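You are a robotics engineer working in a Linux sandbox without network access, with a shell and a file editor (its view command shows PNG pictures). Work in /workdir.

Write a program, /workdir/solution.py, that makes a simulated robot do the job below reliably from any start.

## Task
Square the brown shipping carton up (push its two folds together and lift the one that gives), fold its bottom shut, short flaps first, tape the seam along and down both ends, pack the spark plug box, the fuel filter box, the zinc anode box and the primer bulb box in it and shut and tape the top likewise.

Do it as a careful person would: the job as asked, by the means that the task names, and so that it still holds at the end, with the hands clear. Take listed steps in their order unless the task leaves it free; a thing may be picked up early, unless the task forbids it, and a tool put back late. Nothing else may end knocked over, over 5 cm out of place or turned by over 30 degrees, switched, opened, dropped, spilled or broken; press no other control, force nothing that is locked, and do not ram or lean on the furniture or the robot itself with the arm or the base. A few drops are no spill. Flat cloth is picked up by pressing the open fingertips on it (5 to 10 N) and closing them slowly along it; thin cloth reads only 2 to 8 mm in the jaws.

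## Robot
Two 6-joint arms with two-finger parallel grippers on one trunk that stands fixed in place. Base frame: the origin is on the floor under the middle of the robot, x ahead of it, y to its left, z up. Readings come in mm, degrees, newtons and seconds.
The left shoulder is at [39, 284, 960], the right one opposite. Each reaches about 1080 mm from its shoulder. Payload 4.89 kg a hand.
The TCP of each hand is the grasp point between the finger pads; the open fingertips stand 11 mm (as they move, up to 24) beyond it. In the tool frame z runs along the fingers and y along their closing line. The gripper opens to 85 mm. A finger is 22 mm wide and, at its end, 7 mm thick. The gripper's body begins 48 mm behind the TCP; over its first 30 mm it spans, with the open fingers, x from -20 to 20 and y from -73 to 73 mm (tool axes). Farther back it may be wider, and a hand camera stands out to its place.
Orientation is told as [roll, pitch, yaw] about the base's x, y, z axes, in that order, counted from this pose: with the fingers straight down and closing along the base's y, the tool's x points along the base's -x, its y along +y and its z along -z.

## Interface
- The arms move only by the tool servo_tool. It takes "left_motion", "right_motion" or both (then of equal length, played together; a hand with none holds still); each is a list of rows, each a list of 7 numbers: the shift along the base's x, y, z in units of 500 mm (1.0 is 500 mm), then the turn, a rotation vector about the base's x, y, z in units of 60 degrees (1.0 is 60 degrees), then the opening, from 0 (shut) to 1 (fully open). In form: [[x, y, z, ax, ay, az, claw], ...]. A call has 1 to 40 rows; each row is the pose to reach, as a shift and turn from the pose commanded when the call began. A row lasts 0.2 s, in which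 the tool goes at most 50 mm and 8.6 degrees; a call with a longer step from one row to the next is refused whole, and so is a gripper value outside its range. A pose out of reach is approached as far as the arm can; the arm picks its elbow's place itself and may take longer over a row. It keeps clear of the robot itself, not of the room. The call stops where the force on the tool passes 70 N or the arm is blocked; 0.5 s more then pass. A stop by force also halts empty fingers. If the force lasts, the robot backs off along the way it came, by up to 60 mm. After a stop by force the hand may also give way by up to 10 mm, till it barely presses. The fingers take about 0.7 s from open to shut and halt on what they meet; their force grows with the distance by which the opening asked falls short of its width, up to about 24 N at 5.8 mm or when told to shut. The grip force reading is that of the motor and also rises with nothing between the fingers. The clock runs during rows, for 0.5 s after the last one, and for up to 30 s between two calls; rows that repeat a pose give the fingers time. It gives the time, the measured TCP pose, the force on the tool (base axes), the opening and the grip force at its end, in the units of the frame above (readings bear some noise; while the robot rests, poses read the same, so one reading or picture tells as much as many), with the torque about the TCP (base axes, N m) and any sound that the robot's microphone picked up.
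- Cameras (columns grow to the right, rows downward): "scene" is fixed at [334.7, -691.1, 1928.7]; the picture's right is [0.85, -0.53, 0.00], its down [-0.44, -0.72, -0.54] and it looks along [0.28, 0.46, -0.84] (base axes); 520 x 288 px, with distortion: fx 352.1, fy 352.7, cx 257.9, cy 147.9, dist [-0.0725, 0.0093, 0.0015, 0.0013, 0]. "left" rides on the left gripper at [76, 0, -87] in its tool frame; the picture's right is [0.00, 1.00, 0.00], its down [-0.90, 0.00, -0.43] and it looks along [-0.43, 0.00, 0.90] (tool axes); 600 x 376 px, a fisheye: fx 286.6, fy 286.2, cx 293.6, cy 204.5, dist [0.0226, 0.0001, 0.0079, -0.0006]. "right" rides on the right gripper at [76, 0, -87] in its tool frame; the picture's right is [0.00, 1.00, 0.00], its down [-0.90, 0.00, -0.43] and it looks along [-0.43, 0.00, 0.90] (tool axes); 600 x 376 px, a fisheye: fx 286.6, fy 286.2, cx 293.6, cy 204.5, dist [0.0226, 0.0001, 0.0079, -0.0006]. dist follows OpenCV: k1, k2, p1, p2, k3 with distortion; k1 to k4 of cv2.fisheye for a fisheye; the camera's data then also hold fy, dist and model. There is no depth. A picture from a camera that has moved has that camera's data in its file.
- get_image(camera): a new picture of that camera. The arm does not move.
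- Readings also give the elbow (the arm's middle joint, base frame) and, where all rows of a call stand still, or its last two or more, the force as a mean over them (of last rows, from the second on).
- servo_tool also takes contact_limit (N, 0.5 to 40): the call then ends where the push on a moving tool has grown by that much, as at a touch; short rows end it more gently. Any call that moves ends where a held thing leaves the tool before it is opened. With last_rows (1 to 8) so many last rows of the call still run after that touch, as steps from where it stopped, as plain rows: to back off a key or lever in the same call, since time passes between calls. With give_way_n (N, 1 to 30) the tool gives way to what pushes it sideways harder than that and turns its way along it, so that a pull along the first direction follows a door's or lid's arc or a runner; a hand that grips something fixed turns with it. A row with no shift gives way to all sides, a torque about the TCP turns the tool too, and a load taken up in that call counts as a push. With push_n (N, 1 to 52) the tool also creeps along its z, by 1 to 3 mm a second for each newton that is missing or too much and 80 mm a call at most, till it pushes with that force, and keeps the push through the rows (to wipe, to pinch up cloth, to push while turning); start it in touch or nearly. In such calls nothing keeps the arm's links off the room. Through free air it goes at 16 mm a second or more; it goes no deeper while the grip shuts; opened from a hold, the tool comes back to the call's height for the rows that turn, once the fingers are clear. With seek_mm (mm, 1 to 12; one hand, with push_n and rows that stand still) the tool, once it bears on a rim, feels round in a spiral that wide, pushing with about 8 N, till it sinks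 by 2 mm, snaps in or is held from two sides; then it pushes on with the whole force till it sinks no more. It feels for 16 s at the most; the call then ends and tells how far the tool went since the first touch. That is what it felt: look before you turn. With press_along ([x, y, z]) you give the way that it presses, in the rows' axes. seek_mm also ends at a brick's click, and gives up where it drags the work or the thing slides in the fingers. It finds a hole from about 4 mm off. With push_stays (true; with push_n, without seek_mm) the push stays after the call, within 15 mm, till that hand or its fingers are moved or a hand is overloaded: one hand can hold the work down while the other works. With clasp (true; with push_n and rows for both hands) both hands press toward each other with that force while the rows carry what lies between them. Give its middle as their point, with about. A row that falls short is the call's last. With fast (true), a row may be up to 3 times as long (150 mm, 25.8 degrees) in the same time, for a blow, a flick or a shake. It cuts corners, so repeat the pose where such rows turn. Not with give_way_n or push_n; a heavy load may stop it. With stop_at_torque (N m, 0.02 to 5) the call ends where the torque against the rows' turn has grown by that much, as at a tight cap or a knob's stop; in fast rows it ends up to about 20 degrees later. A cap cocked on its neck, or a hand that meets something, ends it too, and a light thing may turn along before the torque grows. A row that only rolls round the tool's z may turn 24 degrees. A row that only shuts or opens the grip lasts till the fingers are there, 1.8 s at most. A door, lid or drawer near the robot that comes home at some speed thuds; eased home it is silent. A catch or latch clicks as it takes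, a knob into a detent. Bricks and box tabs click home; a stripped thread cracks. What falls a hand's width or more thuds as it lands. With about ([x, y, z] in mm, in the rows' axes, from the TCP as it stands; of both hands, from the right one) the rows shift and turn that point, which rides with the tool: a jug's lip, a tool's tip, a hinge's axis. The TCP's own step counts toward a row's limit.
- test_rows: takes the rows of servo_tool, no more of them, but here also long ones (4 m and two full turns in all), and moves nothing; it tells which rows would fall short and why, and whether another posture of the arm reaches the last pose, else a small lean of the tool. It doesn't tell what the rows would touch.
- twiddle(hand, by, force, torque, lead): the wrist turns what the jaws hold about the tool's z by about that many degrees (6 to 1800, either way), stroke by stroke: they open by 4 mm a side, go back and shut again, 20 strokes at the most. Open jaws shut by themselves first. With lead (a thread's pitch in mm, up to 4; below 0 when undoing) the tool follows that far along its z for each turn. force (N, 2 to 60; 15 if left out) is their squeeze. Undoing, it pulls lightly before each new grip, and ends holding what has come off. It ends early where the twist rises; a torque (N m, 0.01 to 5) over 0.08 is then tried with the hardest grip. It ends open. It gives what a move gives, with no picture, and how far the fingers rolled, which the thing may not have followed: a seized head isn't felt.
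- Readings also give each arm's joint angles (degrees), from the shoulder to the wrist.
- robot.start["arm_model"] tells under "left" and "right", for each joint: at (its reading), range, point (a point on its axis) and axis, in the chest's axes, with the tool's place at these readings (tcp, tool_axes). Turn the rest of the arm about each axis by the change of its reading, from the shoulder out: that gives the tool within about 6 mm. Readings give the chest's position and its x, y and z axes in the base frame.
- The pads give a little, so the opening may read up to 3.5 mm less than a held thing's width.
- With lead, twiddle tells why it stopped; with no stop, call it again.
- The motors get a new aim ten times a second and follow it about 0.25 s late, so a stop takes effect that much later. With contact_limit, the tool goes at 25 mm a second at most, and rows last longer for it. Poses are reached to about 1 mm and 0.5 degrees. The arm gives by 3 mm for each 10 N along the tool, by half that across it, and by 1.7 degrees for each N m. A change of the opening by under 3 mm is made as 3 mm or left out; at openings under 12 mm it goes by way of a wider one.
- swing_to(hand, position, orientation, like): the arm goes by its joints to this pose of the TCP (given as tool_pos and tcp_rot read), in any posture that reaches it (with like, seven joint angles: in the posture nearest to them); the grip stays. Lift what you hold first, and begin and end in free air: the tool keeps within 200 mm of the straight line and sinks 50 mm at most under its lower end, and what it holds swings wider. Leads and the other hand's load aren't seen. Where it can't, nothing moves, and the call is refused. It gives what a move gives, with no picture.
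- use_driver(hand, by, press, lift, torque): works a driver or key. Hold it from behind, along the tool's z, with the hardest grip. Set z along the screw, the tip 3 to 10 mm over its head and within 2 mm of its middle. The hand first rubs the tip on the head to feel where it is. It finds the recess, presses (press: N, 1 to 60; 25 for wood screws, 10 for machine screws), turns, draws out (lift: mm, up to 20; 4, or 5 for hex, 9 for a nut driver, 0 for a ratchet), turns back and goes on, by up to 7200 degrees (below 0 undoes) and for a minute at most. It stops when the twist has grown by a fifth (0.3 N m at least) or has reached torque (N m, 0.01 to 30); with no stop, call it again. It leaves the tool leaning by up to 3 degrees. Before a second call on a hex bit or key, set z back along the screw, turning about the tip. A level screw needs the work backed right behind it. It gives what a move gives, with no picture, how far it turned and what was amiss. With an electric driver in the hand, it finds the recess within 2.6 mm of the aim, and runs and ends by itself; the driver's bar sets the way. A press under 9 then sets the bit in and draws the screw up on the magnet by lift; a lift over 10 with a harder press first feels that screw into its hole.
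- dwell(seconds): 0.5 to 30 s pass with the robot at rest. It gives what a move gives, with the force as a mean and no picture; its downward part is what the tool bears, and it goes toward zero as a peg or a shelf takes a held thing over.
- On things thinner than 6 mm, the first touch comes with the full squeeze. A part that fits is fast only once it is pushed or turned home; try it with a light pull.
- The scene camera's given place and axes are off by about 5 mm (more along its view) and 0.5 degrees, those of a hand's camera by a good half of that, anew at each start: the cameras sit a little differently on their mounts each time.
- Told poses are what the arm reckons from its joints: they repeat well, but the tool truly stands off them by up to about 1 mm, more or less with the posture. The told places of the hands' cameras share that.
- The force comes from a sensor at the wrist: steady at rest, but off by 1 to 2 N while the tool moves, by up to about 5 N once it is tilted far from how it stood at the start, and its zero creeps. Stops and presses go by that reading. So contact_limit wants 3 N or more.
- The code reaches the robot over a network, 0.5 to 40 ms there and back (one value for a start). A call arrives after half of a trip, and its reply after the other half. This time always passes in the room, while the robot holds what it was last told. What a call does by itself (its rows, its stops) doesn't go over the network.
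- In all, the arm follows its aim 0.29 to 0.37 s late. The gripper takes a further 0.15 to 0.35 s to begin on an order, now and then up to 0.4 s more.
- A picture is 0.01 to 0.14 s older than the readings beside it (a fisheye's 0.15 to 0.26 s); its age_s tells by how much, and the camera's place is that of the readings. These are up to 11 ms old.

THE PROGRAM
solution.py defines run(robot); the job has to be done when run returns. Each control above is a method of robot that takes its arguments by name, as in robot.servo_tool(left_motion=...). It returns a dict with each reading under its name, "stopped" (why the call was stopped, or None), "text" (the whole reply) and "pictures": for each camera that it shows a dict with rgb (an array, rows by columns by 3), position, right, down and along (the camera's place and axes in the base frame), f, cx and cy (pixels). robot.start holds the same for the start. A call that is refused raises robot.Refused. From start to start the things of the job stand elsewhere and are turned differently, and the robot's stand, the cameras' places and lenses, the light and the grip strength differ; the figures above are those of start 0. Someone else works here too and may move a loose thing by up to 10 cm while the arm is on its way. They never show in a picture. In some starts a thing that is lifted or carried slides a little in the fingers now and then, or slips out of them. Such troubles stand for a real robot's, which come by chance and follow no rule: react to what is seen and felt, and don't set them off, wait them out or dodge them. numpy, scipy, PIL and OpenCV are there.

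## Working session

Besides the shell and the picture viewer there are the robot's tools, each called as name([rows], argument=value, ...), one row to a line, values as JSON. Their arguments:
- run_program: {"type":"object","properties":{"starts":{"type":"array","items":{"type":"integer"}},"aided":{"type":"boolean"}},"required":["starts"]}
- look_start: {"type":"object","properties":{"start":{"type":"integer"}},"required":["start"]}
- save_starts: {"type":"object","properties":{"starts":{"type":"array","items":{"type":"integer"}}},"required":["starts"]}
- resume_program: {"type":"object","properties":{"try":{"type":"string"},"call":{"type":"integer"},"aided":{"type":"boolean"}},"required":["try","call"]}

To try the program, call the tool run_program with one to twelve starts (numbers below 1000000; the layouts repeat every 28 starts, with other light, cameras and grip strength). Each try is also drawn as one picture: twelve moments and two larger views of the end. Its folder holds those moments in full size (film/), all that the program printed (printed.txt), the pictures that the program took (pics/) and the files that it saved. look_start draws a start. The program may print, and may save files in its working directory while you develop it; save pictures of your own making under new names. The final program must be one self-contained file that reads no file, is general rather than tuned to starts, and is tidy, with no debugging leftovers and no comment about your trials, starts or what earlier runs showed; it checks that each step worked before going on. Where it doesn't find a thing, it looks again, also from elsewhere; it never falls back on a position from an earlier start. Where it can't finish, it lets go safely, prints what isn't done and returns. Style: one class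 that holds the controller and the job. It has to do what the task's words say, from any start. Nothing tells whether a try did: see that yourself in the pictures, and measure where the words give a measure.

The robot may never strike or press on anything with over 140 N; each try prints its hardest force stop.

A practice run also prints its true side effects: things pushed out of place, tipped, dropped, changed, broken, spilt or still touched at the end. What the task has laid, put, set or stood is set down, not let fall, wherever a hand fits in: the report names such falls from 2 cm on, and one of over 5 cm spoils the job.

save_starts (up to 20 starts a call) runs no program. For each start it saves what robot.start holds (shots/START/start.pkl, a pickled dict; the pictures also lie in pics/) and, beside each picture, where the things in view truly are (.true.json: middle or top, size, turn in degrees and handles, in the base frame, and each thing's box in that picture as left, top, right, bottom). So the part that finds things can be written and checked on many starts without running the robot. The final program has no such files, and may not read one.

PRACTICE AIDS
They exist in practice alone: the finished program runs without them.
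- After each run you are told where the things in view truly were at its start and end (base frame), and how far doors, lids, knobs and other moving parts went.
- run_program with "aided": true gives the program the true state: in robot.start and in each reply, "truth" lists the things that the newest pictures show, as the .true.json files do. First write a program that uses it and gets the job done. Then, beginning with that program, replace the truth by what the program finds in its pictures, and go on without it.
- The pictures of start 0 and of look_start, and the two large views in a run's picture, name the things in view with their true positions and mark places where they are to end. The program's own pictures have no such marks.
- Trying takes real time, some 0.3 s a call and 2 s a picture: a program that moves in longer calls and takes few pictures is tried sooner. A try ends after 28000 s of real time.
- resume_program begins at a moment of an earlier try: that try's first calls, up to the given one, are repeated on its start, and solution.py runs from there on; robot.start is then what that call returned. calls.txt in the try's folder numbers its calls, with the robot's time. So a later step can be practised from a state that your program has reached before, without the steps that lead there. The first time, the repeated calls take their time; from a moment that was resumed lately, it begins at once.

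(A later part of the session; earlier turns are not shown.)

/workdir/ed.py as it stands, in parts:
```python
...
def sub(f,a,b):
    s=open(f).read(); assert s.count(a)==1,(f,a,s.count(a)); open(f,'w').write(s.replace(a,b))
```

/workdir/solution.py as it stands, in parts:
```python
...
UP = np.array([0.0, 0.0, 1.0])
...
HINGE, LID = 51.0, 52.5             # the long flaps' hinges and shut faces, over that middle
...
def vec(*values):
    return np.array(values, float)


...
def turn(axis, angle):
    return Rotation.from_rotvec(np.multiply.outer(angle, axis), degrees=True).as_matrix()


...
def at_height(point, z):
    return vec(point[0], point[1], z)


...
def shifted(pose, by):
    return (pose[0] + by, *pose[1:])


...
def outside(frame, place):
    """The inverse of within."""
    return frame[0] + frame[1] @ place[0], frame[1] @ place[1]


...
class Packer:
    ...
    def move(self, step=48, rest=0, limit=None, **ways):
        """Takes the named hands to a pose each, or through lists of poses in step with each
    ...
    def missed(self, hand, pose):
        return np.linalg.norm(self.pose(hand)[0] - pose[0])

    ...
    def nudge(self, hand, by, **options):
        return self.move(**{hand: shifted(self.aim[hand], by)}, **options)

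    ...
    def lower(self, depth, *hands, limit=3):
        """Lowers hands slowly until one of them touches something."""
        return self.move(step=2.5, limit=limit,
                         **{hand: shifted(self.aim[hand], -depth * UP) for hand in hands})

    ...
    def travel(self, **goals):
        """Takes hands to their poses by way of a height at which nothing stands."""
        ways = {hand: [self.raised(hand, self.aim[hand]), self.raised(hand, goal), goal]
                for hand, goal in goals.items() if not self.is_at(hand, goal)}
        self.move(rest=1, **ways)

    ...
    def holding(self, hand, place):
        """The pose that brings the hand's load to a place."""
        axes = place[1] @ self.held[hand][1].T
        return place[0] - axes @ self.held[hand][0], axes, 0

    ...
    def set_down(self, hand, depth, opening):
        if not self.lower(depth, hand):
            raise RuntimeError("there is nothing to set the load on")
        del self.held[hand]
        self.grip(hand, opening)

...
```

```bash
cd /workdir && grep -n "def " src/d_job.py; sed -n '/def pack/,/def turn_/p' src/d_job.py | head -150
```

```text
4:    def survey(self):
11:    def choose_spots(self):
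21:    def in_the_way(self, patch):
32:    def other_boxes(self, name):
36:    def free_spot(self, name):
52:    def find_boxes(self):
58:    def clear_table(self):
73:    def drag(self, start, goal, contacts, force):
92:    def grasp(self, name):
105:    def way_out(self, name):
111:        def trouble(goal):
122:    def pick_box(self, name):
156:    def put_box(self, name):
167:    def set_down(self, hand, depth, opening):
173:    def pack(self, name):
194:    def stack_box(self, name, side):
220:    def lay_ready(self):
230:            def awkward(contact, places=(self.flat, goal)):
244:    def square_up(self):
250:        def finger(hand, u, z, lean, inset, opening):
255:        def left(u, z=0, lean=12):
259:        def right(u, z, lean=25):
263:        def pressed(angle):
294:    def locate_carton(self):
300:    def clasp(key):
311:    def sweep(self, *keys, **options):
318:    def carry(self, azimuth, shape):
321:        def key(place, its_shape, lean):
324:        def off(at):
357:    def at_carton(self, axes, opening, u, v, z):
361:    def left_fingers(self, *spot, opening=0.5):
365:    def right_fingers(self, *spot):
368:    def on_far_flap(self, angle):
372:    def on_near_flap(self, angle):
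376:    def fold_short_flaps(self):
390:    def fold_far_flap(self):
395:        def pinch(angle, opening=0, back=0, sink=0):
416:    def fold_shut(self):
451:    def has_shifted(self, place):
455:    def is_off_spot(self, azimuth):
461:    def gun_grasp(place, opening, spot=GUN_GRIP, lean=GUN_LEAN, side=1):
467:    def gun_swing(self):
474:    def take_gun(self, pose, width=HANDLE_SIZE[1]):
481:    def takeable(self, place):
488:    def pick_gun(self):
505:    def check_gun(self):
516:    def gun_sag(self):
520:    def put_gun_back(self):
532:    def slide_gun(self, goal, spot, width):
534:        def strain(poses):
548:    def roll_gun_over(self):
551:        def at_end(opening, lean, side, lift=0):
562:    def tip_gun(self):
574:    def recover_gun(self):
605:    def gun_at(self, u, z, slant):
612:    def hold_aside(self):
622:    def roll(self, *spots):
634:    def roll_on(self, *spots):
648:    def round_corner(self, side, facings, slant, beyond):
655:    def bring_gun(self):
675:    def tape(self):
703:    def is_sealed(self):
713:    def seal(self):
727:    def let_go(self, hand):
740:    def steps(self):
755:    def free_hands(self):
764:    def attempt(name, step):
772:    def work(self):
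    def pack(self, name):
        """Puts a box into the carton, unless it has slipped out of the hand and fallen in."""
        self.locate_carton()
        if self.lifted != name or not self.end_holding(self.look("right"), name):
            if self.is_off_spot(SQUARE):
                self.clear_table()
                self.carry(SQUARE, UPRIGHT)
            self.travel(right=self.parked("right"))
            for _ in range(6):
                if self.pick_box(name):
                    break
                self.find_boxes()
            else:
                raise RuntimeError(f"the {name} can't be taken")
            self.stack_box(name, (1, -1, -1, 1)[len(self.packed)])
            self.locate_carton()
        side = self.end_holding(self.look("right"), name)
        if not side:
            raise RuntimeError(f"the {name} doesn't show in the carton")
        self.packed[name] = side, self.boxes.pop(name)[1][2]

    def stack_box(self, name, side):
        """Sets the box in one end of the carton, the hand's camera toward the middle. It comes
        from high up, as it may have slid in the fingers and hang lower. Where it would stand
        out, the box under it may lie askew and is pressed down."""
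        size = self.boxes[name][1]
        below = 7 + sum(high for at, high in self.packed.values() if at == side)
        place = outside(self.carton, (vec(50 * side, 0, below + size[2] / 2 - LID),
                                      turn(UP, 90 + 90 * side)))
        pose = self.holding("left", place)
        above = at_height(pose[0], 885), *pose[1:]
        entry = at_height(above[0] + self.carton[1][:, 0] * 45 * (side < 0), 970), *pose[1:]
        self.travel(left=entry)
        if self.move(left=[above, shifted(pose, 12 * UP)], limit=4):
            room = 2 * LID - 7 - below - size[2]
            if room < self.missed("left", pose) < 45:
                self.move(left=shifted(pose, 4 * UP), limit=10)
            if self.missed("left", pose) > room:
                raise RuntimeError(f"the {name} meets something on its way in")
            self.nudge("left", 4 * UP)
        opening = (size[1] + 9) / 85
        self.set_down("left", below + 17, opening)
        self.move(left=[(*above[:2], opening), (*entry[:2], opening)], step=30)
        self.move(left=shifted(self.aim["left"], vec(-60, 80, CLEAR - 970)))

    # Squaring and carrying the carton

    def lay_ready(self):
        """Slides the flat carton to its spot."""
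        for _ in range(8):
            self.travel(left=self.parked("left"))
            self.flat = self.search("right", "flat carton", self.find_flat_carton, self.flat[0])
            angle = angle_between(self.flat[1], self.flat_spot[1])
            if np.linalg.norm(self.flat[0] - self.flat_spot[0]) < 15 and angle < 5:
                return
            goal = between(self.flat, self.flat_spot, min(1, 50 / max(angle, 1)))

            def awkward(contact, places=(self.flat, goal)):
                arms = [axes @ contact for _, axes in places]
                farthest = max(self.distance(hand, place[0] + side * arm)
                               for hand, side in HANDS.items() for place, arm in zip(places, arms))
                apart = min(*(arm[1] for arm in arms), 110)
                return 3 * max(farthest - REACH - 90, 0) - apart - np.hypot(*contact[:2])

            rim = [vec(u, v, 0) for u in range(-160, 161, 40) for v in range(-100, 101, 25)]
            contact = min(rim, key=awkward)
            self.drag(self.flat, goal, {hand: side * contact + 7 * UP
                                        for hand, side in HANDS.items()}, 8)
            self.flat = goal
        raise RuntimeError("the flat carton doesn't slide to its spot")

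    def square_up(self):
        """Pushes the two folds together and lifts the right one. Then presses the carton well
        past square, as its creases keep only a part of any bend."""
        self.lay_ready()
        table = dict.fromkeys(HANDS, 0.0)

        def finger(hand, u, z, lean, inset, opening):
            axes = tool(leaning(vec(HANDS[hand], 0, 0), lean), vec(0, 1, 0))
            tip = vec(u, 0, z + table[hand] - FLAT[2] / 2) + inset * axes[:, 1]
            return by_tip(*outside(self.flat, (tip, axes)), opening)

        def left(u, z=0, lean=12):
            """The shut fingers' inner edge is at u, and their lowest one z over the table."""
            return finger("left", u, z + 14 * sin(lean), lean, 7, 0)

        def right(u, z, lean=25):
            """The outer finger's inner edge is at u and z; the other one hovers over the card."""
            return finger("right", u, z, lean, 12, 0.28)

        def pressed(angle):
            return right(-40 - 150 * cos(angle), 150 * sin(angle), 8)

        self.travel(left=left(200, 60), right=right(-200, 60))
        self.move(left=left(200, 22), right=right(-200, 25))
        for hand, pose in (("left", left(200)), ("right", right(-200, 3))):
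            touched = self.lower(27, hand)
            table[hand] = self.pose(hand)[0][2] - pose[0][2]
            if not touched or abs(table[hand]) > 3:
                raise RuntimeError("the table beside the folds is not free")
        self.move(left=left(200), right=right(-200, 9.5))
        self.move(left=left(181), right=right(-181, 9.5), step=3, rest=1)
        if (self.force("left") - self.force("right")) @ self.flat[1][:, 0] < 5:
            raise RuntimeError("the folds are not between the fingers")
        self.move(right=right(-180, 34.5), step=4, rest=1)
        self.move(left=left(177), right=right(-176, 34.5), step=1, rest=3)
        angles = (20, 30, 45, 60, 75, 85)
        self.move(left=[left(183, 1, min(1.15 * angle, 50)) for angle in angles],
                  right=[right(-35 - 145 * cos(a), 3.5 + 145 * sin(a)) for a in angles], step=8)
        self.move(right=[pressed(87), pressed(90)], rest=1)
        self.nudge("left", self.flat[1] @ (110, 0, 110))
        self.move(right=[pressed(angle) for angle in range(92, 135, 3)], rest=2)
        self.move(right=[pressed(angle) for angle in range(128, 79, -4)])
        self.nudge("right", self.flat[1] @ (-15, 0, 40), step=8)
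        self.shape, self.carton = LYING, outside(self.flat, (vec(50, 0, 73.5), np.eye(3)))
        try:
            self.locate_carton()
        except RuntimeError:
            self.carton = None
            raise

    def locate_carton(self):
        self.travel(left=self.parked("left"),
                    right=self.viewpoint(*self.carton[0][:2] + (-170, 0)))
        self.carton = self.search("right", "carton", self.find_carton, self.carton[0])

    @staticmethod
    def clasp(key):
        """Both hands' poses at the end walls, for the carton's middle and heading, the lean of
        the hands toward the robot and their gap from the walls."""
        middle, (azimuth, lean, gap) = key[:3], key[3:]
        along, ahead = level(azimuth), leaning(level(azimuth + 90), lean)
        poses = {}
        for hand, side in HANDS.items():
            axes = tool(ahead * sin(50) - side * along * cos(50), side * along)
            poses[hand] = middle + side * (112.5 + gap) * along + axes @ (11, 0, -19), axes, 0.65
        return poses

    def sweep(self, *keys, **options):
        steps = []
        for one, other in zip(keys, keys[1:]):
            count = max(int(np.ceil(np.max(np.abs(other - one) / (20, 20, 20, 5, 6, 6)))), 1)
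            steps += [self.clasp(key) for key in np.linspace(one, other, count + 1)[1:]]
        return self.move(**{hand: [step[hand] for step in steps] for hand in HANDS}, **options)

    def carry(self, azimuth, shape):
        """Takes the carton between both hands to the work spot; where it is to get another
        shape, rolls it over forward by a quarter turn on the way."""
        def key(place, its_shape, lean):
            return vec(*place[0] + 0.7 * place[1] @ its_shape[1], heading(place[1][:, 0]), lean, -4)
```

```bash
cd /workdir && ls runs/081_start7099/pics | grep png | tr '\n' ' '; sed -n 205,335p runs/081_start7099/calls.txt | cut -c1-90
```

```text
000_left.png 000_right.png 000_scene.png 002_left.png 003_right.png 005_left.png 008_left.png 011_left.png 025_left.png 027_left.png 041_left.png 053_left.png 055_left.png 069_left.png 072_right.png 088_right.png 108_right.png 119_right.png 129_right.png 160_right.png 162_right.png 177_left.png 188_left.png 190_left.png 192_left.png 227_left.png 228_right.png 231_right.png 240_right.png 249_right.png 258_right.png 261_left.png 274_right.png 277_left.png 291_right.png 295_left.png 315_right.png 318_left.png 338_right.png 342_left.png 362_right.png 365_left.png 378_right.png 381_left.png 393_right.png 402_right.png 431_right.png 433_right.png 447_left.png 457_left.png 459_left.png 462_left.png 495_left.png 496_right.png 205 491.3 s servo_tool
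206 494.4 s servo_tool
207 498.3 s servo_tool
208 498.4 s get_image
209 503.1 s servo_tool
210 510.7 s servo_tool
211 513.0 s servo_tool
212 518.5 s servo_tool
213 520.3 s servo_tool
214 523.4 s servo_tool
215 527.3 s servo_tool
216 527.4 s get_image
217 530.1 s servo_tool
218 534.5 s servo_tool
219 534.5 s get_image
220 535.8 s servo_tool
221 538.9 s servo_tool
222 541.5 s servo_tool
223 543.4 s servo_tool
224 550.2 s servo_tool
225 558.3 s servo_tool
226 559.7 s servo_tool
227 561.4 s servo_tool
228 563.6 s servo_tool
229 564.9 s servo_tool
230 568.6 s servo_tool
231 568.7 s get_image
232 571.4 s servo_tool
233 577.3 s servo_tool
234 577.4 s get_image
235 578.6 s servo_tool
236 581.9 s servo_tool
237 583.8 s servo_tool
238 585.8 s servo_tool
239 589.7 s servo_tool
240 596.7 s servo_tool
241 597.6 s servo_tool
242 599.0 s servo_tool
243 600.6 s servo_tool
244 602.6 s servo_tool
245 603.9 s servo_tool
246 607.6 s servo_tool
247 607.6 s get_image
248 610.4 s servo_tool
249 613.3 s servo_tool
250 613.3 s get_image
251 614.6 s servo_tool
252 617.7 s servo_tool
253 620.1 s servo_tool
254 622.0 s servo_tool
255 626.5 s servo_tool
256 633.3 s servo_tool
257 634.5 s servo_tool
258 635.8 s servo_tool
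259 637.7 s servo_tool
260 639.2 s servo_tool
261 641.1 s servo_tool
262 645.8 s servo_tool
263 647.3 s servo_tool
264 653.4 s servo_tool
265 655.1 s servo_tool
266 656.2 s servo_tool
267 659.3 s servo_tool
268 661.8 s servo_tool
269 661.9 s get_image
270 664.5 s servo_tool
271 667.4 s servo_tool
272 667.5 s get_image
273 668.8 s servo_tool
274 671.9 s servo_tool
275 673.6 s servo_tool
276 675.5 s servo_tool
277 680.0 s servo_tool
278 686.8 s servo_tool
279 688.0 s servo_tool
280 689.3 s servo_tool
281 691.2 s servo_tool
282 692.7 s servo_tool
283 694.6 s servo_tool
284 699.3 s servo_tool
285 700.8 s servo_tool
286 706.7 s servo_tool
287 708.4 s servo_tool
288 709.5 s servo_tool
289 712.6 s servo_tool
290 715.1 s servo_tool
291 715.2 s get_image
292 717.8 s servo_tool
293 720.7 s servo_tool
294 720.8 s get_image
295 722.0 s servo_tool
296 725.1 s servo_tool
297 727.7 s servo_tool
298 729.6 s servo_tool
299 734.1 s servo_tool
300 740.9 s servo_tool
301 742.0 s servo_tool
302 743.4 s servo_tool
303 745.3 s servo_tool
304 746.8 s servo_tool
305 748.7 s servo_tool
306 753.4 s servo_tool
307 754.9 s servo_tool
308 761.1 s servo_tool
309 762.8 s servo_tool
310 763.9 s servo_tool
311 767.0 s servo_tool
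312 769.5 s servo_tool
313 769.5 s get_image
314 772.2 s servo_tool
315 775.1 s servo_tool
316 775.1 s get_image
317 776.5 s servo_tool
318 779.6 s servo_tool
319 782.2 s servo_tool
320 784.1 s servo_tool
321 788.6 s servo_tool
322 795.5 s servo_tool
323 797.4 s servo_tool
324 799.1 s servo_tool
325 801.2 s servo_tool
326 802.7 s servo_tool
327 806.4 s servo_tool
328 806.4 s get_image
329 809.2 s servo_tool
330 812.7 s servo_tool
331 812.7 s get_image
332 814.0 s servo_tool
333 817.3 s servo_tool
334 819.1 s servo_tool
335 821.0 s servo_tool
```

```bash
cd /workdir && cat > /tmp/v.py <<'E'
import cv2,numpy as np
fs=['258_right','274_right','291_right','315_right','338_right','362_right','378_right','393_right']
ims=[]
for f in fs:
    im=cv2.imread(f'runs/081_start7099/pics/{f}.png')
    c=im[60:260,180:420]; c=cv2.resize(c,None,fx=1.6,fy=1.6,interpolation=cv2.INTER_CUBIC); cv2.putText(c,f,(2,14),0,.5,(255,0,0),1); ims.append(c)
cv2.imwrite('o.png',np.vstack([np.hstack(ims[:4]),np.hstack(ims[4:])]))
E
python3 /tmp/v.py; grep -n "BOXES\|^LID\|^UPRIGHT\|^CLEAR\|^TABLE" -A0 src/a_head.py; sed -n '/^BOXES/,/^$/p' src/a_head.py; sed -n 92,172p src/d_job.py; sed -n 727,782p src/d_job.py
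```

```text
16:TABLE = 740.0
17:CLEAR = 1040.0                      # a hand at this height passes over everything
--
33:UPRIGHT = (224.0, 154.0, 178.0), (0.0, 0.0, 36.5)
--
38:BOXES = {"spark plug box": ("yellow", (92.0, 50.0, 28.0)),
BOXES = {"spark plug box": ("yellow", (92.0, 50.0, 28.0)),
         "fuel filter box": ("blue", (80.0, 42.0, 40.0)),
         "zinc anode box": ("green", (75.0, 48.0, 30.0)),
         "primer bulb box": ("red", (90.0, 45.0, 42.0))}

    def grasp(self, name):
        """A pose that takes a box across its width with room for the fingers, if there is one."""
        (middle, axes), size = self.boxes[name]
        poses = []
        for ahead, side in itertools.product((12, 0), (1, -1)):
            tip = at_height(middle + side * ahead * axes[:, 0], TABLE + max(7, size[2] - 26))
            pose = by_tip(tip, tool(-UP, side * axes[:, 0]), size[1] / 85)
            fingers = footprint(pose, vec(28, size[1] + 44))
            if (self.distance("left", tip) < REACH + 15 and abs(self.wrist_roll("left", pose)) < 165
                    and not any(overlap(fingers, other) for other in self.other_boxes(name))):
                poses.append((*pose[:2], (size[1] + 16) / 85))
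        return poses[0] if poses else None

    def way_out(self, name):
        """Where to draw a box so that it comes into reach with room around it, and meets as
        little as may be on its way."""
        place, size = self.boxes[name][0], vec(*self.boxes[name][1])
        obstacles = self.other_boxes(name) + [footprint(self.carton or self.flat, vec(400, 300))]

        def trouble(goal):
            swept = hull(footprint(place, size + 10), footprint(goal, size + (20, 70, 0)))
            return (sum(overlap(swept, obstacle) for obstacle in obstacles)
                    + 40 * max(self.distance("left", goal[0]) - REACH + 20, 0)
                    + np.linalg.norm(goal[0] - place[0]))

        goals = [shifted(place, length * level(azimuth))
                 for length in range(40, 201, 20) for azimuth in range(0, 360, 10)]
        return min((goal for goal in goals
                    if goal[0][0] > self.edge + 55 and goal[0][1] < self.end - 55), key=trouble)

    def pick_box(self, name):
        """Lifts a box. Where it can't be taken, draws it into the open and returns False."""
        for _ in range(4):
            place, size = self.boxes[name]
            pose = self.grasp(name)
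            if not pose:
                self.drag(place, self.way_out(name), {"left": size[2] / 2 * UP}, 5)
                return False
            over = (at_height(pose[0], TABLE + 140), *pose[1:])
            if self.missed("left", over) < 15 and angle_between(over[1], self.aim["left"][1]) < 15:
                break
            self.travel(left=over)
            seen = self.find_box(self.look("left"), name)
            if seen is None:
                return False
            self.boxes[name] = seen
        else:
            return False
        self.move(left=(at_height(pose[0], TABLE + size[2] + 45), *pose[1:]))
        if self.move(left=pose, step=4, limit=4):
            self.nudge("left", 4 * UP)
            if self.aim["left"][0][2] - 20 > TABLE + size[2] - 8:
                self.nudge("left", 60 * UP)
                return False
        self.grip("left", 0)
        if abs(self.width("left") - size[1] + 1) > 5:
            self.grip("left", pose[2])
            self.nudge("left", 60 * UP)
            return False
        middle = within(self.pose("left"), place)[0] * (1, 0, 1)
        self.held["left"], self.lifted = (middle, np.diag([1, -1, -1])), name
        self.nudge("left", 105 * UP, step=20)
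        return True

    def put_box(self, name):
        """Sets the box in the hand down at a free spot."""
        middle, axes = self.free_spot(name)
        ways = [self.holding("left", (middle, turn(UP, angle) @ axes)) for angle in (0, 180)]
        pose = min(ways, key=lambda way: abs(self.wrist_roll("left", way)))
        if self.carton:
            self.travel(left=shifted(pose, 140 * UP))
        self.move(left=[shifted(pose, 105 * UP), shifted(pose, 65 * UP)], step=30)
        self.set_down("left", 75, (self.boxes[name][1][1] + 16) / 85)
        self.nudge("left", 60 * UP)

    def set_down(self, hand, depth, opening):
        if not self.lower(depth, hand):
            raise RuntimeError("there is nothing to set the load on")
        del self.held[hand]
        self.grip(hand, opening)

    def let_go(self, hand):
        """Sets down what the hand holds, and takes it out of the way."""
        if hand not in self.held:
            self.grip(hand, max(self.aim[hand][2], 0.2))
        self.nudge(hand, -25 * self.aim[hand][1][:, 2], step=10, rest=3)
        if self.width(hand) < 10:
            self.held.pop(hand, None)
        if hand in self.held and hand == "right":
            self.put_gun_back()
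        elif hand in self.held:
            self.put_box(self.lifted)
        self.travel(**{hand: self.parked(hand)})

    def steps(self):
        return [("find the things", self.survey),
                ("make room for the carton", self.clear_table),
                ("square the carton up", self.square_up),
                ("stand the carton bottom up", lambda: self.carry(SQUARE, STANDING)),
                ("turn the carton for taping", lambda: self.carry(ASKEW, STANDING)),
                ("shut and tape the bottom", self.seal),
                ("turn the carton back", lambda: self.carry(SQUARE, BOTTOM_UP)),
                ("lay the carton on its side", lambda: self.carry(SQUARE, ON_ITS_SIDE)),
                ("stand the carton upright", lambda: self.carry(SQUARE, UPRIGHT)),
                *[(f"pack the {name}", lambda name=name: self.pack(name)) for name in BOXES],
                ("turn the packed carton", lambda: self.carry(ASKEW, UPRIGHT)),
                ("shut and tape the top", self.seal),
                ("clear the hands", lambda: self.travel(**{h: self.parked(h) for h in HANDS}))]

    def free_hands(self):
        """Tells whether both hands are empty. One may have to wait until the other has left."""
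        busy = ["right", "left"]
        for _ in range(3):
            busy = [hand for hand in busy
                    if not self.attempt(f"free the {hand} hand", lambda h=hand: self.let_go(h))]
        return not self.held

    @staticmethod
    def attempt(name, step):
        try:
            step()
        except Exception as trouble:
            print(f"Trouble while trying to {name}: {trouble}")
            return False
        return True

    def work(self):
        """Takes the steps in order. After trouble it frees the hands and begins the step anew."""
        steps = self.steps()
        for done, (name, step) in enumerate(steps):
            tries = 4
            while not self.attempt(name, step):
                tries -= 1
                if not self.free_hands() or not tries:
                    print("Not done:", ", ".join(name for name, _ in steps[done:]))
                    return
        print("The carton is packed and taped.")
```

View /workdir/o.png

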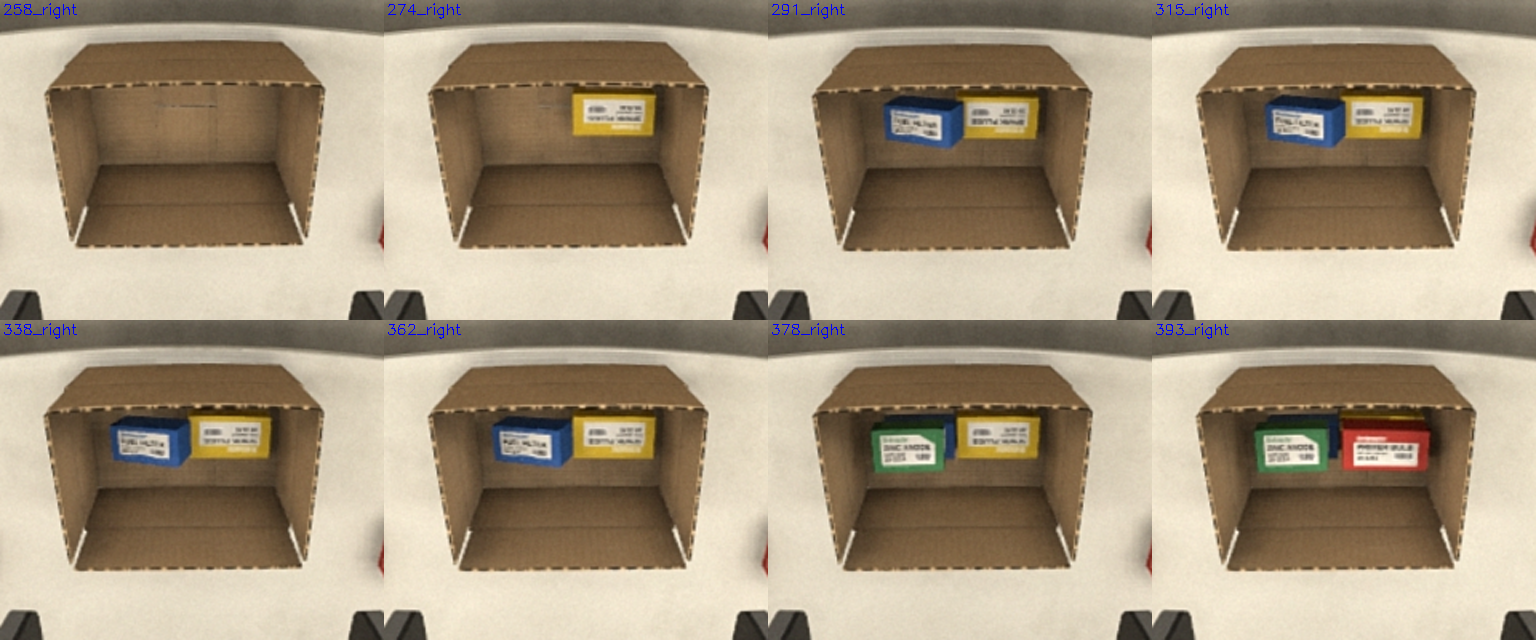

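```bash
cd /workdir; sed -n 14,75p src/a_head.py; cat src/b_ctrl.py | sed -n 1,196p
```

```text
HANDS = {"left": 1, "right": -1}
UP = np.array([0.0, 0.0, 1.0])
TABLE = 740.0
CLEAR = 1040.0                      # a hand at this height passes over everything
REACH = 890.0                       # of an upright hand, from the foot of its arm
WRIST, WRIST_ASIDE = 242.0, 133.0   # wrist behind the TCP, and beside the arm's plane
ARM, WRIST_LINK = 817.0, 100.0      # upper arm plus forearm, and from there to the wrist
CAMERA = np.array([76.0, 0.0, -87.0])
FINGER_EDGES = [((9.5, 44, 9), (9.5, 48.5, 9), (0.7, 0, 0.7)),
                ((7.5, 42.5, 9), (-10.5, 42.5, 9), (0, -1, 0)),
                ((-12.5, 42.5, 6), (-12.5, 42.5, -14), (0, -1, 0))]

# The carton on its way: its outer size, and where the middle of that lies from the middle of
# its walls. The hinges of the walls are 220 by 150 apart, and the flaps are 75 long.
FLAT = (362.0, 249.0, 10.0)
LYING = (218.0, 251.0, 153.0), (0.0, 0.0, 0.0)
STANDING = (224.0, 154.0, 251.0), (0.0, 0.0, 0.0)
BOTTOM_UP = (224.0, 154.0, 178.0), (0.0, 0.0, -36.5)
ON_ITS_SIDE = (224.0, 178.0, 156.0), (0.0, 36.5, 0.0)
UPRIGHT = (224.0, 154.0, 178.0), (0.0, 0.0, 36.5)
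SHUT = (224.0, 154.0, 105.0), (0.0, 0.0, 0.0)
FOLDED = {STANDING: BOTTOM_UP, UPRIGHT: SHUT}
HINGE, LID = 51.0, 52.5             # the long flaps' hinges and shut faces, over that middle
SQUARE, ASKEW = 91.0, 135.0         # the seam's headings for rolling over and for taping
BOXES = {"spark plug box": ("yellow", (92.0, 50.0, 28.0)),
         "fuel filter box": ("blue", (80.0, 42.0, 40.0)),
         "zinc anode box": ("green", (75.0, 48.0, 30.0)),
         "primer bulb box": ("red", (90.0, 45.0, 42.0))}

# The tape gun lying on its side: x toward the roller, z up, origin in its middle.
GUN_HEIGHT = 29.0
ROLL = np.array([36.0, 9.0, 27.0])
ROLLER = np.array([141.0, -50.0, 0.0])
HANDLE, HANDLE_SIZE = np.array([-83.5, -18.0, 0.0]), (139.0, 22.0, 34.0)
GUN_GRIP, GUN_LEAN = np.array([-55.0, -18.0, 0.0]), 45
SLANTS = (-60, -30, 0, 20)          # of the gun, backward from upright, on its way over the carton
ROLLING_FORCE = 7.0
GUN_OUTLINE = np.array([(-153, -30, 0), (-153, -6, 0), (10, 62, 0), (62, 62, 0), (153, -5, 0),
                        (153, -62, 0)])
# The gun on its plate, overturned and on either edge: its roll and pitch, the height of its
# middle, a spot where its red meets the tape, the arc of the roll's hub that shows, and the
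# share of its edges that has to be found.
GUN_RESTS = (((0, 0), GUN_HEIGHT, ROLL, range(0, 360, 10), 0.72),
             ((180, -4), 27.0, (36, 33, -27), range(35, 146, 4), 0.72),
             ((-90, -20.8), 48.0, (-22, -18, 0), (), 0.56),
             ((90, -6.4), 49.0, (-22, 0, 0), (), 0.66))

FLOOR_COLOUR = (1.023, 1.003, 0.973)
# Hue, its tolerance, and the chroma at which a colour begins to count and counts fully.
COLOURS = {"brown": (64, 10, 0.08, 0.32), "orange": (66, 10, 0.55, 0.8),
           "yellow": (83, 7, 0.15, 0.7), "red": (31, 12, 0.2, 0.8),
           "green": (170, 18, 0.08, 0.38), "blue": (240, 15, 0.12, 0.55)}


def vec(*values):
    return np.array(values, float)


def unit(v):
    return v / np.linalg.norm(v, axis=-1, keepdims=True)




class Packer:
    """Moves the two arms, reads the hands' cameras and does the job."""

    def __init__(self, robot):
        self.robot = robot
        self.now = dict(robot.start)
        self.aim = {hand: (*self.pose(hand), 1.0) for hand in HANDS}
        chest, arms = vec(*self.now["chest position"]), self.now["arm_model"]
        self.foot = {hand: chest + arms[hand]["point"][0] for hand in HANDS}
        self.held = {}                  # for each hand, the place of its load in the tool's axes
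        self.heard = []                 # sounds of the tape
        self.views, self.white, self.camera_error = {}, {}, {}
        self.edge = self.end = None     # the table's near edge and its left end
        self.flat = self.flat_spot = None       # where the flat carton is, and where it is squared
        self.carton = self.shape = None         # the opened carton
        self.spots = None               # its work spots, by the heading of its seam
        self.bent = 0                   # how far its far flap has been bent so far
        self.bias = np.zeros(3)         # how far off its true place it appears
        self.boxes = {}                 # place and size of each box on the table
        self.packed = {}                # end of the carton and height of each box in it
        self.lifted = None              # the box that was lifted last
        self.gun = None
        self.gun_home = None            # set while the gun is away from its place
        self.unloaded = None            # force readings with the gun in free air, for the SLANTS
        self.path_error = None          # how far off the card is from where the roller expects it

    # Moving

    def note(self, reply):
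        self.now.update(reply)
        self.heard += re.findall(r"\b(?:rip|snap)\b", reply["text"])
        return reply

    def pose(self, hand):
        turned = Rotation.from_euler("xyz", self.now[hand + "_tcp_rot"], degrees=True)
        return vec(*self.now[hand + "_tool_pos"]), turned.as_matrix() * (-1, 1, -1)

    def force(self, hand):
        return vec(*self.now[hand + "_ft_force"])

    def width(self, hand):
        return self.now[hand + "_grip_width"]

    def distance(self, hand, point):
        return np.linalg.norm((point - self.foot[hand])[:2])

    def wrist(self, hand, pose):
        """The wrist's place from the foot of the arm, and the normal of the arm's plane."""
        wrist = pose[0] - WRIST * pose[1][:, 2] - self.foot[hand]
        aside = np.degrees(np.arcsin(min(WRIST_ASIDE / np.linalg.norm(wrist[:2]), 1)))
        return wrist, level(heading(wrist) + 90 + HANDS[hand] * aside)

    def wrist_roll(self, hand, pose):
        """The angle of the arm's last joint at a pose; it can't pass half a turn."""
        return heading(self.wrist(hand, pose)[1] @ pose[1][:, 1::-1])

    def out_of_reach(self, hand, pose):
        wrist, normal = self.wrist(hand, pose)
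        span = wrist - WRIST_LINK * unit(np.cross(pose[1][:, 2], normal))
        return max(np.linalg.norm(np.cross(span, normal)) - ARM + 12, 0)

    def raised(self, hand, pose, height=CLEAR):
        """The pose at that height or more, drawn toward the arm's foot where it's out of reach."""
        pose = shifted(pose, UP * max(height - pose[0][2], 0))
        outward = level(heading(self.wrist(hand, pose)[0]))
        return shifted(pose, -1.15 * self.out_of_reach(hand, pose) * outward)

    def line(self, hand, start, goal, step):
        """The straight way between two poses, turning to the side that the wrist allows, as a
        function of the share gone, and the number of rows that it needs."""
        swing = Rotation.from_matrix(goal[1] @ start[1].T).as_rotvec(degrees=True)

        def way(share):
            return (start[0] + (goal[0] - start[0]) * share,
                    turn(swing, share) @ start[1] @ turn(UP, spin * share), goal[2])

        spin, angle = 0, np.linalg.norm(swing)
        if angle > 20:
            shares = np.linspace(0, 1, 13)
            roll = np.unwrap([self.wrist_roll(hand, way(s)) for s in shares], period=360)[-1]
            spin = wrap(roll) - roll
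            angle = 12 * max(angle_between(way(s)[1], way(s + 1 / 12)[1]) for s in shares[:-1])
        return way, int(np.ceil(max(np.linalg.norm(goal[0] - start[0]) / step, angle / 8, 0.5)))

    def move(self, step=48, rest=0, limit=None, **ways):
        """Takes the named hands to a pose each, or through lists of poses in step with each
        other. With a limit it ends at a touch, and tells whether there was one."""
        ways = {hand: [self.aim[hand], *(way if isinstance(way, list) else [way])]
                for hand, way in ways.items()}
        rows = []
        for legs in zip(*(zip(way, way[1:]) for way in ways.values())):
            lines = {hand: self.line(hand, *leg, step) for hand, leg in zip(ways, legs)}
            count = max(needed for _, needed in lines.values())
            rows += [{hand: way(k / count) for hand, (way, _) in lines.items()}
                     for k in range(1, count + 1)]
        rows += rows[-1:] * rest
        for first in range(0, len(rows), 40):
            others = {hand: pose for hand, pose in self.aim.items() if hand not in ways}
            stop = self.send(rows[first:first + 40], limit)
            if not stop:
                continue
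            if "as much as was asked" in stop:
                if others and any(self.missed(hand, pose) > 1 for hand, pose in others.items()):
                    self.move(**others)
                return True
            if "left the tool" not in stop or any(hand in stop for hand in self.held):
                raise RuntimeError(stop)
            left = rows[first + int(re.search(r"row (\d+)", stop)[1]) - 1:]
            if others:
                self.move(**others)
            return self.move(step, 0, limit, **{hand: [row[hand] for row in left] for hand in ways})
        return False

    def missed(self, hand, pose):
        return np.linalg.norm(self.pose(hand)[0] - pose[0])

    def send(self, rows, limit):
        """Plays up to 40 rows of poses, and tells why they were stopped."""
        call = {"contact_limit": limit} if limit else {}
        for hand in rows[0]:
            start, axes, _ = self.aim[hand]
            call[hand + "_motion"] = [
                [*((point - start) / 500).tolist(),
                 *(Rotation.from_matrix(turned @ axes.T).as_rotvec(degrees=True) / 60).tolist(),
                 float(opening)] for point, turned, opening in (row[hand] for row in rows)]
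        stop = self.note(self.robot.servo_tool(**call))["stopped"]
        self.aim.update(rows[-1])
        self.views = {}
        short = 0
        for hand, pose in self.aim.items():
            off = max(self.missed(hand, pose) - 0.7 * np.linalg.norm(self.force(hand)),
                      2 * angle_between(self.pose(hand)[1], pose[1])
                      - 5 * np.linalg.norm(self.now[hand + "_moment"]))
            if stop or off > 3:
                self.aim[hand] = (*self.pose(hand), pose[2])
                short = max(short, off)
        if short > 20 and not stop:
            raise RuntimeError("a hand can't get there")
        return stop

    def nudge(self, hand, by, **options):
        return self.move(**{hand: shifted(self.aim[hand], by)}, **options)

    def grip(self, hand, opening):
        self.move(rest=2, **{hand: (*self.aim[hand][:2], opening)})

    def lower(self, depth, *hands, limit=3):
        """Lowers hands slowly until one of them touches something."""
        return self.move(step=2.5, limit=limit,
                         **{hand: shifted(self.aim[hand], -depth * UP) for hand in hands})

    def press(self, force, free):
        """Brings the downward push of hands to a force; free has their readings out of touch."""
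        lowest = {hand: self.pose(hand)[0][2] - 20 for hand in free}
        for _ in range(16):
            lack = {hand: force - (self.force(hand) - zero)[2] for hand, zero in free.items()}
            if max(np.abs(list(lack.values()))) < 2.5:
                return
            if any(self.pose(hand)[0][2] < z for hand, z in lowest.items()):
                break
            self.move(rest=1, **{hand: shifted(self.aim[hand], -0.4 * lack[hand] * UP)
                                 for hand in free})
        raise RuntimeError("there is nothing firm under the fingers")

    def travel(self, **goals):
        """Takes hands to their poses by way of a height at which nothing stands."""
        ways = {hand: [self.raised(hand, self.aim[hand]), self.raised(hand, goal), goal]
                for hand, goal in goals.items() if not self.is_at(hand, goal)}
        self.move(rest=1, **ways)

    def is_at(self, hand, pose):
        return (self.missed(hand, pose) < 10 and angle_between(self.pose(hand)[1], pose[1]) < 3
                and self.aim[hand][2] == pose[2])

    def holding(self, hand, place):
        """The pose that brings the hand's load to a place."""
        axes = place[1] @ self.held[hand][1].T
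        return place[0] - axes @ self.held[hand][0], axes, 0

    def reaching(self, hand, point):
        """The axes of a hand that leans toward its arm as far as it must to get to a point."""
        slope = np.clip((self.distance(hand, point) - REACH + 20) / WRIST, 0.1, 0.62)
        home = heading(self.foot[hand] - point)
        return tool(leaning(level(home), np.degrees(np.arcsin(slope))),
                    level(home - 90 * HANDS[hand]))

    @staticmethod
    def viewpoint(x, y):
        """The pose with the camera high above that spot, looking down and ahead."""
        axes = tool(leaning(level(180), 8), level(180))
        return vec(x, y, 1260) - axes @ CAMERA, axes, 1

    def parked(self, hand):
        return self.viewpoint(540, 400 * HANDS[hand])
```

```bash
cd /workdir && cat > /tmp/e.py <<'E'
import sys; sys.path.insert(0,'/workdir')
from ed import *
sub(D,'''        from high up, as it may have slid in the fingers and hang lower. Where it would stand
        out, the box under it may lie askew and is pressed down."""
        size = self.boxes[name][1]
        below = 7 + sum(high for at, high in self.packed.values() if at == side)
        place = outside(self.carton, (vec(50 * side, 0, below + size[2] / 2 - LID),
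                                      turn(UP, 90 + 90 * side)))
        pose = self.holding("left", place)
        above = at_height(pose[0], 885), *pose[1:]
        entry = at_height(above[0] + self.carton[1][:, 0] * 45 * (side < 0), 970), *pose[1:]
        self.travel(left=entry)
        if self.move(left=[above, shifted(pose, 12 * UP)], limit=4):
            room = 2 * LID - 7 - below - size[2]
            if room < self.missed("left", pose) < 45:
                self.move(left=shifted(pose, 4 * UP), limit=10)
            if self.missed("left", pose) > room:
                raise RuntimeError(f"the {name} meets something on its way in")
            self.nudge("left", 4 * UP)
        opening = (size[1] + 9) / 85
        self.set_down("left", below + 17, opening)
''','''        from high up and nears the end wall only inside, as it may have slid in the fingers.
        Where it would stand out, the box under it may lie askew and is pressed down."""
        size, along = self.boxes[name][1], self.carton[1][:, 0]
        below = sum(high for at, high in self.packed.values() if at == side)
        place = outside(self.carton, (vec(56 * side, 0, 7 + below + size[2] / 2 - LID),
                                      turn(UP, 90 + 90 * side)))
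        pose = self.holding("left", place)
        above = at_height(pose[0] - 6 * side * along, 885), *pose[1:]
        entry = at_height(above[0] + 45 * (side < 0) * along, 970), *pose[1:]
        self.travel(left=entry)
        if self.move(left=[above, shifted(pose, 48 * UP), shifted(pose, 12 * UP)], limit=4):
            if below and HEADROOM < self.missed("left", pose) < 45:
                self.move(left=shifted(pose, 4 * UP), limit=10)
            if self.missed("left", pose) > HEADROOM:
                raise RuntimeError(f"the {name} meets something on its way in")
            self.nudge("left", 4 * UP)
        opening = (size[1] + 9) / 85
        self.set_down("left", below + 24, opening)
''')
sub(A,'''         "primer bulb box": ("red", (90.0, 45.0, 42.0))}
''','''         "primer bulb box": ("red", (90.0, 45.0, 42.0))}
HEADROOM = 21.0                     # between a stack of two boxes and the shut flaps
''')
E
python3 /tmp/e.py && awk 'length>100' src/*.py; sed -n '/def end_holding/,/^$/p' src/c_see.py; ./mk.py final && python3 -c "import ast;ast.parse(open('solution.py').read())" && diff solution.py final_081.py | head -50
```

```text
    def end_holding(self, view, name):
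        """The end of the open carton, 1 or -1, in which a box shows; 0 if there is none."""
        spots = plan_grid(np.arange(-100, 101, 4), np.arange(-64, 65, 4), 0)
        seen = sample(view, tint(view, BOXES[name][0]), self.carton[0] + spots @ self.carton[1].T)
        found = spots[seen > 0.5]
        return np.sign(found[:, 0].mean()) if len(found) > 30 else 0

42d41
< HEADROOM = 21.0                     # between a stack of two boxes and the shut flaps
855,859c854,858
<         from high up and nears the end wall only inside, as it may have slid in the fingers.
<         Where it would stand out, the box under it may lie askew and is pressed down."""
<         size, along = self.boxes[name][1], self.carton[1][:, 0]
<         below = sum(high for at, high in self.packed.values() if at == side)
<         place = outside(self.carton, (vec(56 * side, 0, 7 + below + size[2] / 2 - LID),
---
>         from high up, as it may have slid in the fingers and hang lower. Where it would stand
>         out, the box under it may lie askew and is pressed down."""
>         size = self.boxes[name][1]
>         below = 7 + sum(high for at, high in self.packed.values() if at == side)
>         place = outside(self.carton, (vec(50 * side, 0, below + size[2] / 2 - LID),
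862,863c861,862
<         above = at_height(pose[0] - 6 * side * along, 885), *pose[1:]
<         entry = at_height(above[0] + 45 * (side < 0) * along, 970), *pose[1:]
---
>         above = at_height(pose[0], 885), *pose[1:]
>         entry = at_height(above[0] + self.carton[1][:, 0] * 45 * (side < 0), 970), *pose[1:]
865,866c864,866
<         if self.move(left=[above, shifted(pose, 48 * UP), shifted(pose, 12 * UP)], limit=4):
<             if below and HEADROOM < self.missed("left", pose) < 45:
---
>         if self.move(left=[above, shifted(pose, 12 * UP)], limit=4):
>             room = 2 * LID - 7 - below - size[2]
>             if room < self.missed("left", pose) < 45:
868c868
<             if self.missed("left", pose) > HEADROOM:
---
>             if self.missed("left", pose) > room:
872c872
<         self.set_down("left", below + 24, opening)
---
>         self.set_down("left", below + 17, opening)
```

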